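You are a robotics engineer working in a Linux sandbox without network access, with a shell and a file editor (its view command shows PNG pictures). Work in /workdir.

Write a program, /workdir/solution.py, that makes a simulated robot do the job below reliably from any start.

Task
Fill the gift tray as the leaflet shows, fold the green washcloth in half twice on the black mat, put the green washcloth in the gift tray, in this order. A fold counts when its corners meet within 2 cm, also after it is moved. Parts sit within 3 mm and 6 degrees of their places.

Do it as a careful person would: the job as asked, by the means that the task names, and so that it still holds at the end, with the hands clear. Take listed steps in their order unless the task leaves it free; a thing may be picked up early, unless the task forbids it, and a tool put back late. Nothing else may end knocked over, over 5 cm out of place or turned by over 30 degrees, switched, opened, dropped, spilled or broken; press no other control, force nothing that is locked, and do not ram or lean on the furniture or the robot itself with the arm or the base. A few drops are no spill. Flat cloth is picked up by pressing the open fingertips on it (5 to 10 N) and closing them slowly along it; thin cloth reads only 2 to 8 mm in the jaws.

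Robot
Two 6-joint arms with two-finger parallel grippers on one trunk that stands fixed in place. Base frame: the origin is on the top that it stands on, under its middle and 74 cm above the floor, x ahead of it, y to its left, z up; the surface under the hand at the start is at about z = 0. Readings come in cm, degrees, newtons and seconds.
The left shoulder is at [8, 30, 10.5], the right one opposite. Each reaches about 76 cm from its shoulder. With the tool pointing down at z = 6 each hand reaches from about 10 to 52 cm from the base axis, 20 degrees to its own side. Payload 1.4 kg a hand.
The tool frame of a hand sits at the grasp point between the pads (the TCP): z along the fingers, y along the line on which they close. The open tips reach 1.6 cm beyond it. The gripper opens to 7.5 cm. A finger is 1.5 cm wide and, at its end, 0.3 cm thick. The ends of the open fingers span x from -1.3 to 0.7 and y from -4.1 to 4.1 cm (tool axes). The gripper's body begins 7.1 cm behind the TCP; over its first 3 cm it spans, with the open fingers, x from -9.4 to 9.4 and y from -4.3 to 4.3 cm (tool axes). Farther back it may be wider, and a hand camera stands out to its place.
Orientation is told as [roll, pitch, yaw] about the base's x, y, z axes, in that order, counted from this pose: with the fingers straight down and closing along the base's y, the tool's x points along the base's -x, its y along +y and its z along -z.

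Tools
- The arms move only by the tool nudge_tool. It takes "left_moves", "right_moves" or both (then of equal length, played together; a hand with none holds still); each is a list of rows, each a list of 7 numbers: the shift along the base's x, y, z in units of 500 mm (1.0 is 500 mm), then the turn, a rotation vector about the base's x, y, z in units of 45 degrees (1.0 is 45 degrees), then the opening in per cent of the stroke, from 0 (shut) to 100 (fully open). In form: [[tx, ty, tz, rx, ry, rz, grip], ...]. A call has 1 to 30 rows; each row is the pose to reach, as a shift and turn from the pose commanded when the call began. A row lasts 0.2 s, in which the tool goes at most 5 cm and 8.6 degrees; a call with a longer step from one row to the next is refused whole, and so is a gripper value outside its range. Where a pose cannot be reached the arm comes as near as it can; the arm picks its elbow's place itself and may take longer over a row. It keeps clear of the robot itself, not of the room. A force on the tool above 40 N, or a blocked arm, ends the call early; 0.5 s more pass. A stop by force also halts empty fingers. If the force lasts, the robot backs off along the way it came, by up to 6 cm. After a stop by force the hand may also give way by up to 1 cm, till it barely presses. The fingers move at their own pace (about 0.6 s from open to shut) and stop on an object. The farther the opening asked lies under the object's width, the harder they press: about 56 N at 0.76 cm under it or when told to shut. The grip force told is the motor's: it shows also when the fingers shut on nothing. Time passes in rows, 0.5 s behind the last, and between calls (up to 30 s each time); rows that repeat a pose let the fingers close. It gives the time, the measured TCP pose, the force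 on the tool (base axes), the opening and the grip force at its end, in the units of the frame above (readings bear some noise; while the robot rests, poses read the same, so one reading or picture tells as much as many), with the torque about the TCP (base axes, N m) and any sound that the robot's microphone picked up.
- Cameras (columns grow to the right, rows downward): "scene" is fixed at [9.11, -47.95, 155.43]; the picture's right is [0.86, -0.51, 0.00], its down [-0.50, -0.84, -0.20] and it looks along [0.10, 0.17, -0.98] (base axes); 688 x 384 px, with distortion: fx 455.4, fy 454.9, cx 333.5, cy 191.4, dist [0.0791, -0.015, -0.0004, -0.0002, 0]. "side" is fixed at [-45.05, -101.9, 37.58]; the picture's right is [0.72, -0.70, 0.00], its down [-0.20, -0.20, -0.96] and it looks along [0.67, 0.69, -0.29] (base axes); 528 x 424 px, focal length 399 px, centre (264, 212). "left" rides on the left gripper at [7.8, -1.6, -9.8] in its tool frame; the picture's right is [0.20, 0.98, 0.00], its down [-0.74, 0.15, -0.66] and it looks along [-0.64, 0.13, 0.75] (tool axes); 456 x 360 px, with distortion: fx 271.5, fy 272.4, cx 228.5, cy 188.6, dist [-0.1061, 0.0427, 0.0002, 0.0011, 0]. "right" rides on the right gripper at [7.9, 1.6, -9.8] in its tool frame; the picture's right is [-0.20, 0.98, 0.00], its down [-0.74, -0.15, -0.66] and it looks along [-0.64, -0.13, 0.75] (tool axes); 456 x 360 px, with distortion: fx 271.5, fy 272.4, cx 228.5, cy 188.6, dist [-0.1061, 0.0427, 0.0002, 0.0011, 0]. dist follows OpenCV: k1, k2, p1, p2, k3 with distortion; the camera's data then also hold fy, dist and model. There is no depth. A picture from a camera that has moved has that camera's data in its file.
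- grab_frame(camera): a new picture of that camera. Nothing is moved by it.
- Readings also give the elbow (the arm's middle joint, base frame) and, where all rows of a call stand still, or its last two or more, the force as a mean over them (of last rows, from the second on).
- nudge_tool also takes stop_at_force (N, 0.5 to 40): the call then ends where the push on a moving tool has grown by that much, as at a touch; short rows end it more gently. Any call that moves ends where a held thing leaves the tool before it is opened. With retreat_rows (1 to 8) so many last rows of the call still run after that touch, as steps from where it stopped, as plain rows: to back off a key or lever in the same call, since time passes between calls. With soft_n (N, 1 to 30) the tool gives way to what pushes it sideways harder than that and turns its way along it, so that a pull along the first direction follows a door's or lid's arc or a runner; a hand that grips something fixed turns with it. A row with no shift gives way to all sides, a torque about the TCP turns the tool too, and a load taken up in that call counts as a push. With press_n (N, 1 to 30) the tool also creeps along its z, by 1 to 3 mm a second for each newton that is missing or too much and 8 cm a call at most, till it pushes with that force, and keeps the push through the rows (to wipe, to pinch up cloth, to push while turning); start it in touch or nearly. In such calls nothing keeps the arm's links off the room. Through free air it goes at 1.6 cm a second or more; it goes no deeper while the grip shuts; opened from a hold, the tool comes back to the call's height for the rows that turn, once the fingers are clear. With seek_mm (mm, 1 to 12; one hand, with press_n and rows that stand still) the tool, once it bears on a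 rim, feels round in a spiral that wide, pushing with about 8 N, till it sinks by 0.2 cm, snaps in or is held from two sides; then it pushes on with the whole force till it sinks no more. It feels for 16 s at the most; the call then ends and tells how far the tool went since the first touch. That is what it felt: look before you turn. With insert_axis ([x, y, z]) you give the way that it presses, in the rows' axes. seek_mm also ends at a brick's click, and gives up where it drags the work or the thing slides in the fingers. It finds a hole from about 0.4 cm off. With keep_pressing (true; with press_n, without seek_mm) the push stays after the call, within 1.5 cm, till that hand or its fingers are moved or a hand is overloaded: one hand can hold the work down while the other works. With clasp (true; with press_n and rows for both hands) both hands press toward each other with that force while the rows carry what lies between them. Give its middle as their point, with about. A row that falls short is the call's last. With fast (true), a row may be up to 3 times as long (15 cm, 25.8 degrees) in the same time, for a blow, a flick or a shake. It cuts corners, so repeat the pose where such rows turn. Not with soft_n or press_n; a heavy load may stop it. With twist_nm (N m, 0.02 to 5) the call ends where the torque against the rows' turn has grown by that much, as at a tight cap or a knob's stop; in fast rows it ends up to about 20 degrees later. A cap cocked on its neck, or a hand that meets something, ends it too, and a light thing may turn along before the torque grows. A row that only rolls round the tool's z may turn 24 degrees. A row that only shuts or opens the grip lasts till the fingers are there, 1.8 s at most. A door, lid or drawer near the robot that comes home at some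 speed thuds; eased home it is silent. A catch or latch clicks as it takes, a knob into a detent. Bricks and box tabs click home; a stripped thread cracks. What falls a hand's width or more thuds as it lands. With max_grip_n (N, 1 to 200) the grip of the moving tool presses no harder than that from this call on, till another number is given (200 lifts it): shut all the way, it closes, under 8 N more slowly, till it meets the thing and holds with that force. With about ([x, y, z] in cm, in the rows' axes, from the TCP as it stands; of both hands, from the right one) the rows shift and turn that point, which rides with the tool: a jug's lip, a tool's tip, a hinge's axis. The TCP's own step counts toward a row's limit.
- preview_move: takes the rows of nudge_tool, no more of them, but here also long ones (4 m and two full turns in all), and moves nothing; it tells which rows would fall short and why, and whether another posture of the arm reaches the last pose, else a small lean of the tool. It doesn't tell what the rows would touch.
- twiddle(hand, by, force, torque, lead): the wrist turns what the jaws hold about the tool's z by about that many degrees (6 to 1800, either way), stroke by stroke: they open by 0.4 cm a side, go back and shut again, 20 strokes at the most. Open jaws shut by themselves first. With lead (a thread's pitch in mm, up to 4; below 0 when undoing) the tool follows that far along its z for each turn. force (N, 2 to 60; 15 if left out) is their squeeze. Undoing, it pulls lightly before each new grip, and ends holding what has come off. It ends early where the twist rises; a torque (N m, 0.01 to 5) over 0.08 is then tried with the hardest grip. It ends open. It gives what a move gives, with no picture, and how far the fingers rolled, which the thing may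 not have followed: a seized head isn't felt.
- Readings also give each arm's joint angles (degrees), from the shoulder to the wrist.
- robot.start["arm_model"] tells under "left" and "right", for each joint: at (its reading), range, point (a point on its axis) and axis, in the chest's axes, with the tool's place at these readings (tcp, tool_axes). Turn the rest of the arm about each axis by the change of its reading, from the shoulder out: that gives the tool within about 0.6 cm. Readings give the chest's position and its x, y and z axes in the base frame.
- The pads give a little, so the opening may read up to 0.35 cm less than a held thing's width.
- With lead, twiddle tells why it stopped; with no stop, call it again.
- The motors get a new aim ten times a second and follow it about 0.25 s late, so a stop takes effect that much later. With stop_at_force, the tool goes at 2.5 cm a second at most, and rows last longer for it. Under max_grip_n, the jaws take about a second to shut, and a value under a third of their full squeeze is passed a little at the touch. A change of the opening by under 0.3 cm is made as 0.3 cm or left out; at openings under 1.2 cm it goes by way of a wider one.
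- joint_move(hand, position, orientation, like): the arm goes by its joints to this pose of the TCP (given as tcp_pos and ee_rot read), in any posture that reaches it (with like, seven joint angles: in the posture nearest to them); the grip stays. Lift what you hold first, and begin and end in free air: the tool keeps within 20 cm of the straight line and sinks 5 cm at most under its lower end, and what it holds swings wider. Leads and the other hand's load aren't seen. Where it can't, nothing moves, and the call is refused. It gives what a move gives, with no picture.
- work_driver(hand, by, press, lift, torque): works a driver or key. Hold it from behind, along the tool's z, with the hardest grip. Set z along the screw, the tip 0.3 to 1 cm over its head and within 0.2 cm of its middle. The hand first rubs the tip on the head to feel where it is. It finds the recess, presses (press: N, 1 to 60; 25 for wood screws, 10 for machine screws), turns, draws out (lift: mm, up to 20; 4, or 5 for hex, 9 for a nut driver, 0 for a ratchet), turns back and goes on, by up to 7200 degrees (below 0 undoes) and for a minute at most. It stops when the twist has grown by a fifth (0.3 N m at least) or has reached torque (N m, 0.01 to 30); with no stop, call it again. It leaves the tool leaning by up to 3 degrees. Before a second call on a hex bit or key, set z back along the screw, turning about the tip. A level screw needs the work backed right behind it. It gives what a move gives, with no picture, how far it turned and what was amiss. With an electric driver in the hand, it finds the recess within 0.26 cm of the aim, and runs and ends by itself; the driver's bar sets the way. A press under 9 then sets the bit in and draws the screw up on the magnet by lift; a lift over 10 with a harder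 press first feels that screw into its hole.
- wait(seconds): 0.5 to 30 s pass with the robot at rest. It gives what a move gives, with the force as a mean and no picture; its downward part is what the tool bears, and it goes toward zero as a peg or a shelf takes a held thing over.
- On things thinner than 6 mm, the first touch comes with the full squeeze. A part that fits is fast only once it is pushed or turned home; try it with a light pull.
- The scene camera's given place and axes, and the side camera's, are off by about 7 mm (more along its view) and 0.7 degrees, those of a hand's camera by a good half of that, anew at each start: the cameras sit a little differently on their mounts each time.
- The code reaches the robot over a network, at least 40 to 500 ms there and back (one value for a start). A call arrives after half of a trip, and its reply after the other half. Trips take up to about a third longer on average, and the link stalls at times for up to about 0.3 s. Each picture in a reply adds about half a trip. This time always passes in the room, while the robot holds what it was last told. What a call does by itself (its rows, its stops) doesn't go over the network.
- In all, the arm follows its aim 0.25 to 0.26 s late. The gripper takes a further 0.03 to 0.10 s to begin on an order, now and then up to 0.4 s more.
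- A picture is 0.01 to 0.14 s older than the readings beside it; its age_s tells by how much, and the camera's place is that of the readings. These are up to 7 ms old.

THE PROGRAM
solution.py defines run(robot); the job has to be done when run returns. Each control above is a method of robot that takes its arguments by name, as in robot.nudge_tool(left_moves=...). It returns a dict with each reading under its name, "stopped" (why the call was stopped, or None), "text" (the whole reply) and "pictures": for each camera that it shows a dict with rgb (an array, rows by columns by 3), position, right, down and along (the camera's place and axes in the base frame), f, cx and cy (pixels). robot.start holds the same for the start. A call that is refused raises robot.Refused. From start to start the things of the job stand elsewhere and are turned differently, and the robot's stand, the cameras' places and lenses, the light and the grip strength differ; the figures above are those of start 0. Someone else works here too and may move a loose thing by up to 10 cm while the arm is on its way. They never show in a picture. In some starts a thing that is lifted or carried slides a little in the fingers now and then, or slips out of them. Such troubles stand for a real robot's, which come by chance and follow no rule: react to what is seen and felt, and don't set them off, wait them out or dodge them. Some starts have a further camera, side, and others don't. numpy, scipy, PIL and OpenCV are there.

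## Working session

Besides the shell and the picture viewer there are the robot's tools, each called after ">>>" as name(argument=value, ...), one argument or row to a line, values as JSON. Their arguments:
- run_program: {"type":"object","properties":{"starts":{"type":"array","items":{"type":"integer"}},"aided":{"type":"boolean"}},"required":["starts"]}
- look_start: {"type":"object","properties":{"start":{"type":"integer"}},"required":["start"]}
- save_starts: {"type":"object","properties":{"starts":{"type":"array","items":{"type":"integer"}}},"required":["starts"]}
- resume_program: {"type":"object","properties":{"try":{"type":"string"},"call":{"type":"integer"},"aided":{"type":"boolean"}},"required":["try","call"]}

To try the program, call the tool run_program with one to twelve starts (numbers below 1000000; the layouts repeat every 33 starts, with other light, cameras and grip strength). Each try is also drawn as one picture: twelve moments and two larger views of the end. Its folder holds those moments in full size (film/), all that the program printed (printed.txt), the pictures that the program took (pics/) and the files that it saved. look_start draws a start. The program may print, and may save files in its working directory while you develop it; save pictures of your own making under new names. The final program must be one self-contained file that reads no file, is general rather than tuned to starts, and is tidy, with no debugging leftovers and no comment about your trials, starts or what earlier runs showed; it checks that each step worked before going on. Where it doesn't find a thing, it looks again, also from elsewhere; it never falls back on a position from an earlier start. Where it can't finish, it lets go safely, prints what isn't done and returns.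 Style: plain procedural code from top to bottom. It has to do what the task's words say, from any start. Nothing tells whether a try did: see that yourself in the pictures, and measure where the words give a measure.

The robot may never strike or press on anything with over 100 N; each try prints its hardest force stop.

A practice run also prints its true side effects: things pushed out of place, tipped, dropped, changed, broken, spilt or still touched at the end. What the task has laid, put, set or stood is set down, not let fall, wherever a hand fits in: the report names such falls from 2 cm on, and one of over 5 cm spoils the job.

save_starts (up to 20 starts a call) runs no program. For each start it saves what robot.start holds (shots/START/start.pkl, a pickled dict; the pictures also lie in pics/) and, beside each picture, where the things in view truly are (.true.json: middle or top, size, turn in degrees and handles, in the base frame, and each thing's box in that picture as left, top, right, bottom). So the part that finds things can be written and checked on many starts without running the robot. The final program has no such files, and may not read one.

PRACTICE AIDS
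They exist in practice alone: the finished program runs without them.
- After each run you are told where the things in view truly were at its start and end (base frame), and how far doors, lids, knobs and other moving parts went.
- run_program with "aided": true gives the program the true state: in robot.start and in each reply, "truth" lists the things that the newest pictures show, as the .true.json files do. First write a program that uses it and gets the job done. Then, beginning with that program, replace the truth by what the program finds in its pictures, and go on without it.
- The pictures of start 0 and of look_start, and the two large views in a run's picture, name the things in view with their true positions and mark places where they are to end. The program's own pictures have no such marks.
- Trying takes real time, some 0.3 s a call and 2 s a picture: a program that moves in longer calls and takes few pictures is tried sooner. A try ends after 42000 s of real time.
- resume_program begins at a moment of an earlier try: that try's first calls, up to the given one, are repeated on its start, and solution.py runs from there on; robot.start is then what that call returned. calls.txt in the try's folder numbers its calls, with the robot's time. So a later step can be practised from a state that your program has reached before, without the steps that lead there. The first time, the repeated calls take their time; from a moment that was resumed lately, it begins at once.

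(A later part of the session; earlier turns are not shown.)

View /workdir/v/a.png

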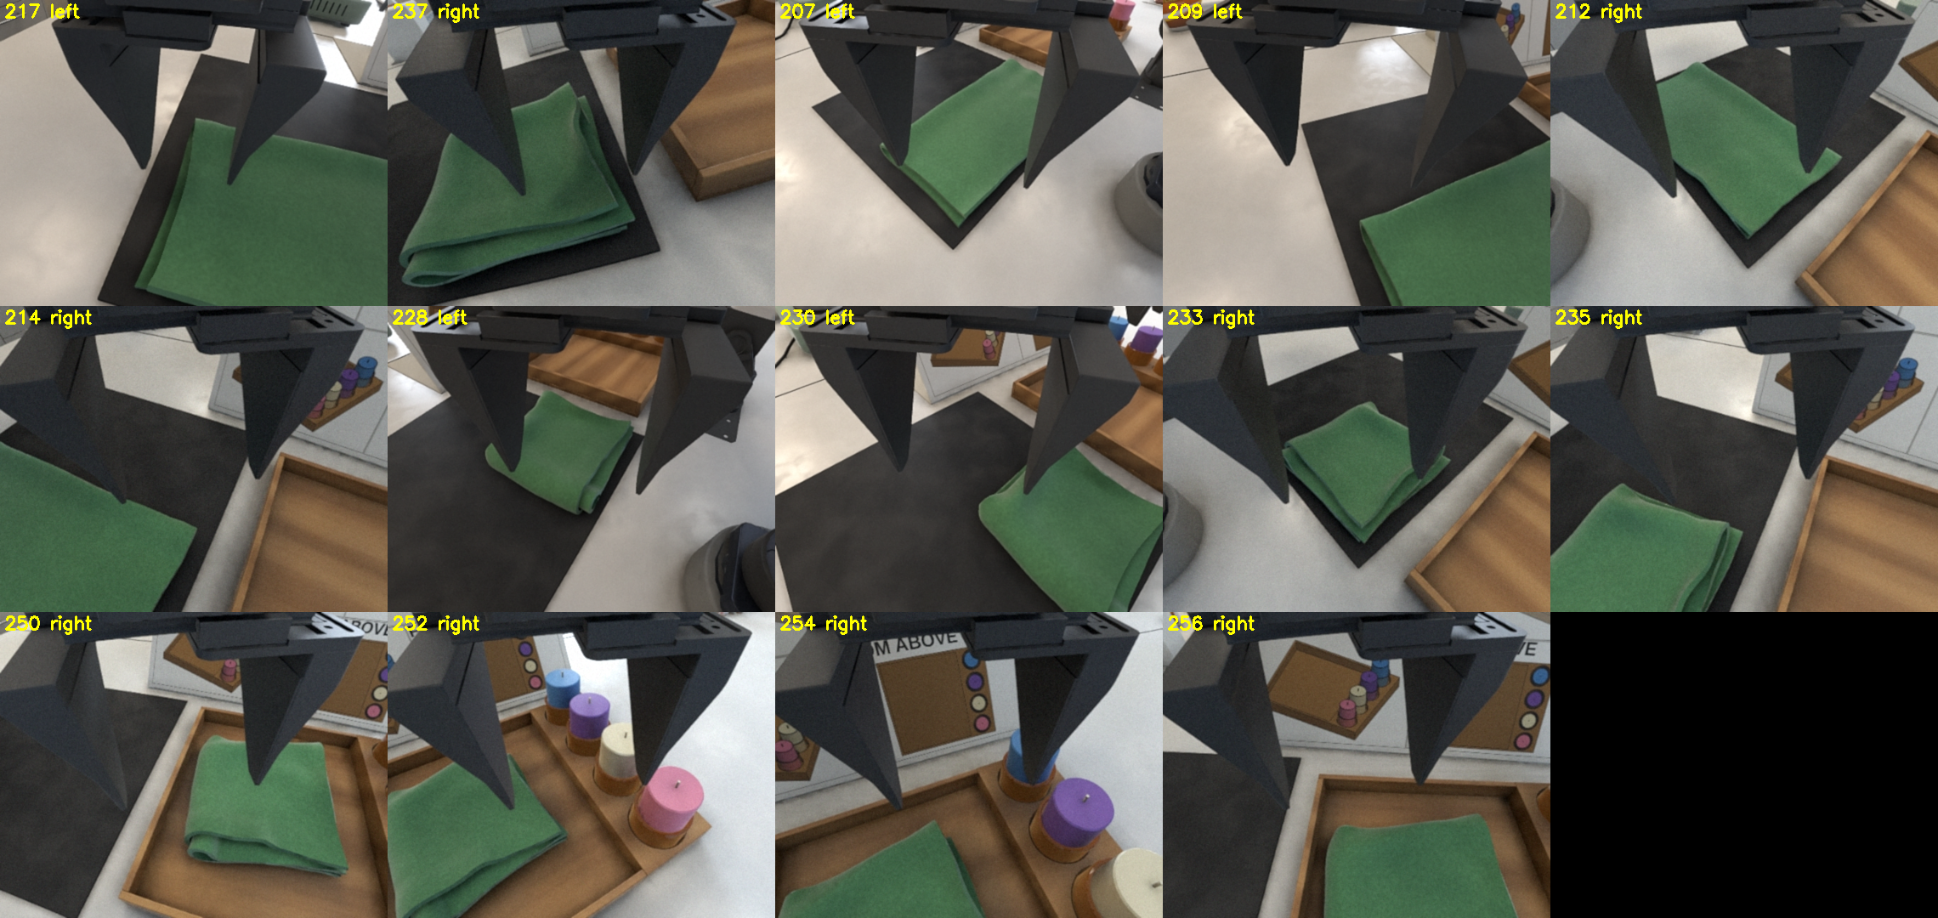

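```bash
cd /workdir && ls && wc -l src/*.py && cat build.sh && cat src/a_core.py
```

```text
__pycache__
all.txt
build.sh
c35.pkl
c38.pkl
cal.pkl
cal2.pkl
cs.py
cv.py
fallen016.pkl
fits016.pkl
geo.py
layouts.pkl
mont.py
mv.py
o1.txt
o2.txt
off.py
pics
rp.py
runs
shots
sm.py
sm2.py
solution.py
src
src_bak_ctx6
src_bak_ctx7
start0
t1.py
t10.py
t11.py
t12.py
t13.py
t14.py
t15.py
t16.py
t17.py
t18.py
t19.py
t2.py
t20.py
t21.py
t22.py
t23.py
t24.py
t25.py
t26.py
t27.py
t28.py
t29.py
t3.py
t30.py
t31.py
t32.py
t33.py
t34.py
t35.py
t36.py
t37.py
t38.py
t39.py
t4.py
t40.py
t41.py
t42.py
t43.py
t44.py
t45.py
t46.py
t47.py
t48.py
t49.py
t5.py
t50.py
t51.py
t52.py
t53.py
t54.py
t55.py
t56.py
t57.py
t58.py
t59.py
t6.py
t60.py
t61.py
t62.py
t63.py
t64.py
t65.py
t66.py
t7.py
t8.py
t9.py
up.py
v
   245 src/a_core.py
   324 src/b_fit.py
   216 src/c_motion.py
   311 src/d_find.py
    46 src/dev.py
    62 src/dev0.py
   139 src/e_survey.py
    36 src/exp.py
   342 src/f_parts.py
   380 src/g_cloth.py
    33 src/w_run.py
    30 src/x1.py
    59 src/x10.py
    49 src/x2.py
    73 src/x3.py
    71 src/x4.py
    80 src/x5.py
    12 src/x6.py
    25 src/x7.py
    24 src/x8.py
     0 src/x9.py
    23 src/xlib.py
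  2580 total
#!/bin/bash
# build.sh            -> final program;  build.sh dev [exp.py] -> with logging wrapper
cd /workdir
if [ -z "$1" ]; then cat src/[a-w]_*.py | grep -v '^ *log(' | grep -v 'view.fit = fit' > solution.py
else (cat src/[a-w]_*.py; echo; echo "MAIN = globals().get('run')"; cat src/dev.py; [ -n "$2" ] && cat src/xlib.py src/$2) > solution.py; fi
python3 -m py_compile solution.py && echo built $(wc -l < solution.py) lines
"""Fill the gift tray, fold the washcloth twice and lay it in the tray.

Lengths are in cm. A pose is a 4 x 4 matrix in the base frame. The arms' readings are
a few degrees off, so every hand picture of the tray or the mat refines a model of that
error, and all poses below are true poses unless they are called 'read'.
"""
from itertools import combinations, permutations, product
from types import SimpleNamespace

import cv2
import numpy as np
from scipy.spatial.transform import Rotation

# The robot.
SIDE = {'left': 1, 'right': -1}
UP = np.array([0.0, 0.0, 1.0])
DOWN = [0, 0, -1]
POINTING_DOWN = np.diag([-1.0, 1.0, -1.0])
SHOULDER_RADIUS, UPPER_ARM, FOREARM, WRIST_LINK = 2.0, 26.4, 25.23, 7.46
WRIST_CENTRE = np.array([-4.4, 0.0, -16.5])
JOINT_LOW = np.radians([-140, -80, 14, -84, -80, -113])
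JOINT_HIGH = np.radians([140, 110, 152, 84, 80, 113])
ELBOW_OFFSET = np.radians(13.75)
OPEN = 7.5
TIP = 1.4
FINGER_ENDS = np.array([[-0.7, 0.0, TIP], [0.7, 0.0, TIP]])
REACH = 68
TABLE_BACK = -9
MAST_RADIUS = 4.8
FOOT_SIZE = np.array([7.5, 20.5, 4.0])

# The things of the job.
TRAY_SIZE = np.array([24.4, 28.4, 2.8])
TRAY_WALL = 0.6
STRIP_EDGE = -6.4
BAY_CENTRE = np.array([0.0, 3.6, 0.6])
BAY_SIZE = np.array([23.2, 20.0, 30.0])
RECESSES = np.array([[x, -10.3, 2.65] for x in (9.0, 3.0, -3.0, -9.0)])
RECESS_RADIUS = 2.59
MAT_SIZE = np.array([31.0, 32.0, 0.3])
LEAFLET_SIZE, PROP_SIZE = np.array([32.0, 42.0, 1.0]), np.array([32.0, 27.0, 16.0])
LEAFLET_SLOPE = np.radians(57)
DRAWING_CENTRE, DRAWING_SCALE = np.array([6.55, -10.1, 0.0]), 0.443
CLOTH_SIZE = np.array([28.3, 28.3, 0.6])
CORNER_SIGNS = np.array([[-1, 1, 0], [-1, -1, 0], [1, -1, 0], [1, 1, 0]])
CANDLES = ('blue', 'purple', 'cream', 'pink')
SIZES = {'glass': (2.5, 3.5), **{colour: (2.07, 5.95) for colour in CANDLES}}
WICK, ROUNDING = 0.8, 0.05
GRIP_HEIGHT = {'glass': 3.4, **{colour: 5.2 for colour in CANDLES}}
SEAT_HEIGHT = {'glass': 1.6, **{colour: 2.15 for colour in CANDLES}}
PILE_HEIGHT = {1: 0.6, 2: 1.0, 4: 2.0}
PILE_SIDES = {layers: CLOTH_SIZE[0] / np.array(parts)
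              for layers, parts in ((1, [1, 1, 1, 1]), (2, [1, 2, 1, 2]), (4, [2, 2, 2, 2]))}

# How cloth of one, two and four layers is pinched at an edge.
#   depth, margin: how far in the inner finger stands, and how far out the outer one
#   pile, tilt: how much higher the inner finger stands, and the greatest tilt for that
#   lead: by what share of the stroke the hand runs ahead, since the soft arm lags
#   lean, force, gap: the hand's lean, its push, and the least gap of a good pinch
PINCHES = {
    1: SimpleNamespace(depth=3.2, margin=1.1, pile=0.3, tilt=5, lead=0.12, lean=18, force=7, gap=0.29),
    2: SimpleNamespace(depth=3.6, margin=1.4, pile=0.5, tilt=10, lead=0.0, lean=3, force=7, gap=0.55),
    4: SimpleNamespace(depth=5.2, margin=1.3, pile=1.25, tilt=22, lead=0.05, lean=5, force=4, gap=0.62)}
PINCH_ATTEMPTS = 5
TWIST = 5

# Hue and its spread (degrees), least and greatest saturation, least brightness.
COLOURS = {'glass': (15, 17, 0.2, 2, 0.12), 'wood': (31, 6, 0.32, 2, 0.12),
           'cloth': (135, 45, 0.13, 2, 0.12), 'blue': (212, 14, 0.3, 2, 0.2),
           'purple': (265, 20, 0.25, 2, 0.2), 'pink': (339, 18, 0.2, 2, 0.25),
           'cream': (48, 18, 0.075, 0.3, 0.33)}

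# The hand's lean as it takes a fallen part, and as it lets that part rock onto its foot.
RIGHTING_LEANS = 45, -33

# How far from its middle an end of a fallen part is judged, and how uneven a foot looks at most.
PLAIN_FOOT = {'glass': (2.0, 0.52), **{colour: (0.9, 0.12) for colour in CANDLES}, 'cream': (0.9, 0.055)}

# A grasp that costs more than this has too little room for comfort.
TIGHT = 100

# A part whose place is known better than this is sure; any other is worth a closer look.
SURE = 1.2

# What the pictures refine: name -> how far off it may be at first (cm and radians).
ARM_DOUBT = [1.0, 0.5, 0.5] + list(np.radians([0.4, 1.0, 0.6, 0.8, 0.6, 2.7, 2.2, 2.7]))
MOUNT_DOUBT = [0.4, 0.4, 0.4] + list(np.radians([0.6] * 3))
FIXED_DOUBT = [0.8, 0.8, 0.8] + list(np.radians([0.8] * 3))
PLACE_DOUBT = [2.5, 2.5, np.radians(4)]
DOUBT = {'left': ARM_DOUBT, 'right': ARM_DOUBT,
         'left camera': MOUNT_DOUBT, 'right camera': MOUNT_DOUBT,
         'scene camera': FIXED_DOUBT, 'side camera': FIXED_DOUBT,
         'tray': PLACE_DOUBT, 'mat': PLACE_DOUBT}
PLAY = [0.12, 0.12, 0.12] + list(np.radians([0.3] * 3))
SLOT = {name: np.arange(end - len(DOUBT[name]), end)
        for name, end in zip(DOUBT, np.cumsum([len(d) for d in DOUBT.values()]))}

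state = SimpleNamespace()


class GiveUp(Exception):
    """A step cannot be finished."""


def changed(thing, **changes):
    return SimpleNamespace(**{**vars(thing), **changes})


# ---------------------------------------------------------------- poses and kinematics

def unit(vectors):
    return vectors / np.maximum(np.linalg.norm(vectors, axis=-1, keepdims=True), 1e-9)


def make_pose(position, rotation):
    shape = np.broadcast_shapes(np.shape(position)[:-1], np.shape(rotation)[:-2])
    pose = np.zeros(shape + (4, 4))
    pose[..., :3, :3], pose[..., :3, 3], pose[..., 3, 3] = rotation, position, 1.0
    return pose


def small_pose(six):
    return make_pose(six[:3], cv2.Rodrigues(np.array(six[3:], float))[0])


def flat_pose(place):
    return small_pose([place[0], place[1], 0.0, 0.0, 0.0, place[2]])


def tool_pose(position, yaw=0.0, lean=0.0):
    """The hand faces along yaw, camera behind; lean tips the fingers forward (degrees)."""
    angles = np.stack(np.broadcast_arrays(yaw, np.negative(lean)), -1)
    turn = Rotation.from_euler('ZY', angles, degrees=True).as_matrix()
    return make_pose(position, turn @ POINTING_DOWN)


def shifted(pose, shift):
    return make_pose(pose[..., :3, 3] + shift, pose[..., :3, :3])


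def apply(pose, points):
    return np.asarray(points) @ np.swapaxes(pose[..., :3, :3], -1, -2) + (
        pose[:3, 3] if pose.ndim == 2 else pose[..., None, :3, 3])


def yaw_of(direction):
    return np.degrees(np.arctan2(direction[..., 1], direction[..., 0]))


def turn_between(first, second):
    """Rotation vector in degrees that takes the first pose to the second."""
    turn = second[..., :3, :3] @ np.swapaxes(first[..., :3, :3], -1, -2)
    return Rotation.from_matrix(turn).as_rotvec(degrees=True)


def arm_plane(swing):
    """The outward and the sideways direction of an arm that is swung by this angle."""
    zero = np.zeros_like(swing)
    return (np.stack([np.cos(swing), np.sin(swing), zero], -1),
            np.stack([-np.sin(swing), np.cos(swing), zero], -1))


def tilted(outward, angle):
    return outward * np.sin(angle)[..., None] + UP * np.cos(angle)[..., None]


def joints_of(hand, pose):
    """Swing, shoulder, elbow, wrist pitch, wrist yaw and roll; the elbow is 0 out of reach."""
    tool_x, tool_z = pose[..., :3, 0], pose[..., :3, 2]
    wrist = pose[..., :3, 3] + pose[..., :3, :3] @ WRIST_CENTRE - state.base[hand]
    swing = np.arctan2(wrist[..., 1], wrist[..., 0])
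    outward, sideways = arm_plane(swing)
    pitch = np.arctan2((tool_z * outward).sum(-1), tool_z[..., 2]) % (2 * np.pi)
    out = (wrist * outward).sum(-1) - SHOULDER_RADIUS - WRIST_LINK * np.sin(pitch)
    high = wrist[..., 2] - WRIST_LINK * np.cos(pitch)
    cosine = (out ** 2 + high ** 2 - UPPER_ARM ** 2 - FOREARM ** 2) / (2 * UPPER_ARM * FOREARM)
    elbow = np.arccos(np.clip(cosine, -1, 1))
    shoulder = np.arctan2(out, high) - np.arctan2(FOREARM * np.sin(elbow),
                                                  UPPER_ARM + FOREARM * np.cos(elbow))
    unrolled = tilted(outward, pitch + np.pi / 2)
    roll = np.arctan2((tool_x * np.cross(tool_z, unrolled)).sum(-1), (tool_x * unrolled).sum(-1))
    return np.stack([swing, shoulder, elbow, pitch - shoulder - elbow - ELBOW_OFFSET,
                     np.arcsin(np.clip((tool_z * sideways).sum(-1), -1, 1)), roll], -1)


def arm_points(hand, joints):
    """Shoulder, elbow, wrist pitch axis and wrist centre."""
    outward = arm_plane(joints[..., 0])[0]
    forearm = joints[..., 1] + joints[..., 2]
    shoulder = state.base[hand] + SHOULDER_RADIUS * outward
    elbow = shoulder + UPPER_ARM * tilted(outward, joints[..., 1])
    wrist = elbow + FOREARM * tilted(outward, forearm)
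    return shoulder, elbow, wrist, wrist + WRIST_LINK * tilted(
        outward, forearm + joints[..., 3] + ELBOW_OFFSET)


def pose_from(hand, joints):
    outward, sideways = arm_plane(joints[..., 0])
    pitch = joints[..., 1:4].sum(-1) + ELBOW_OFFSET
    yaw, roll = joints[..., 4:5], joints[..., 5:6]
    tool_z = tilted(outward, pitch) * np.cos(yaw) + sideways * np.sin(yaw)
    unrolled = tilted(outward, pitch + np.pi / 2)
    tool_x = unrolled * np.cos(roll) + np.cross(tool_z, unrolled) * np.sin(roll)
    rotation = np.stack([tool_x, np.cross(tool_z, tool_x), tool_z], -1)
    return make_pose(arm_points(hand, joints)[3] - rotation @ WRIST_CENTRE, rotation)


def stand_error(hand, error):
    """The first five of an arm's errors shift and tilt its stand; the rest offset its joints."""
    foot = make_pose(state.base[hand] * [1, 1, 0], np.eye(3))
    return foot @ small_pose(np.r_[error[:5], 0.0]) @ np.linalg.inv(foot)


def true_from_read(hand, read, error):
    return stand_error(hand, error) @ pose_from(hand, joints_of(hand, read) + error[5:])


def read_joints(hand, pose):
    error = known(hand)
    return joints_of(hand, np.linalg.inv(stand_error(hand, error)) @ pose) - error[5:]


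def reachable(hand, pose):
    joints = read_joints(hand, pose)
    return ((joints > JOINT_LOW) & (joints < JOINT_HIGH)).all(-1)


def known(name):
    return state.estimate[SLOT[name]]


def read_pose(hand):
    angles = state.reading[hand + '_ee_rot']
    turn = Rotation.from_euler('xyz', angles, degrees=True).as_matrix()
    return make_pose(state.reading[hand + '_tcp_pos'], turn @ POINTING_DOWN)


def hand_pose(hand):
    return true_from_read(hand, read_pose(hand), known(hand))


def finger_gap(hand):
    return state.reading[hand + '_finger_gap']
```

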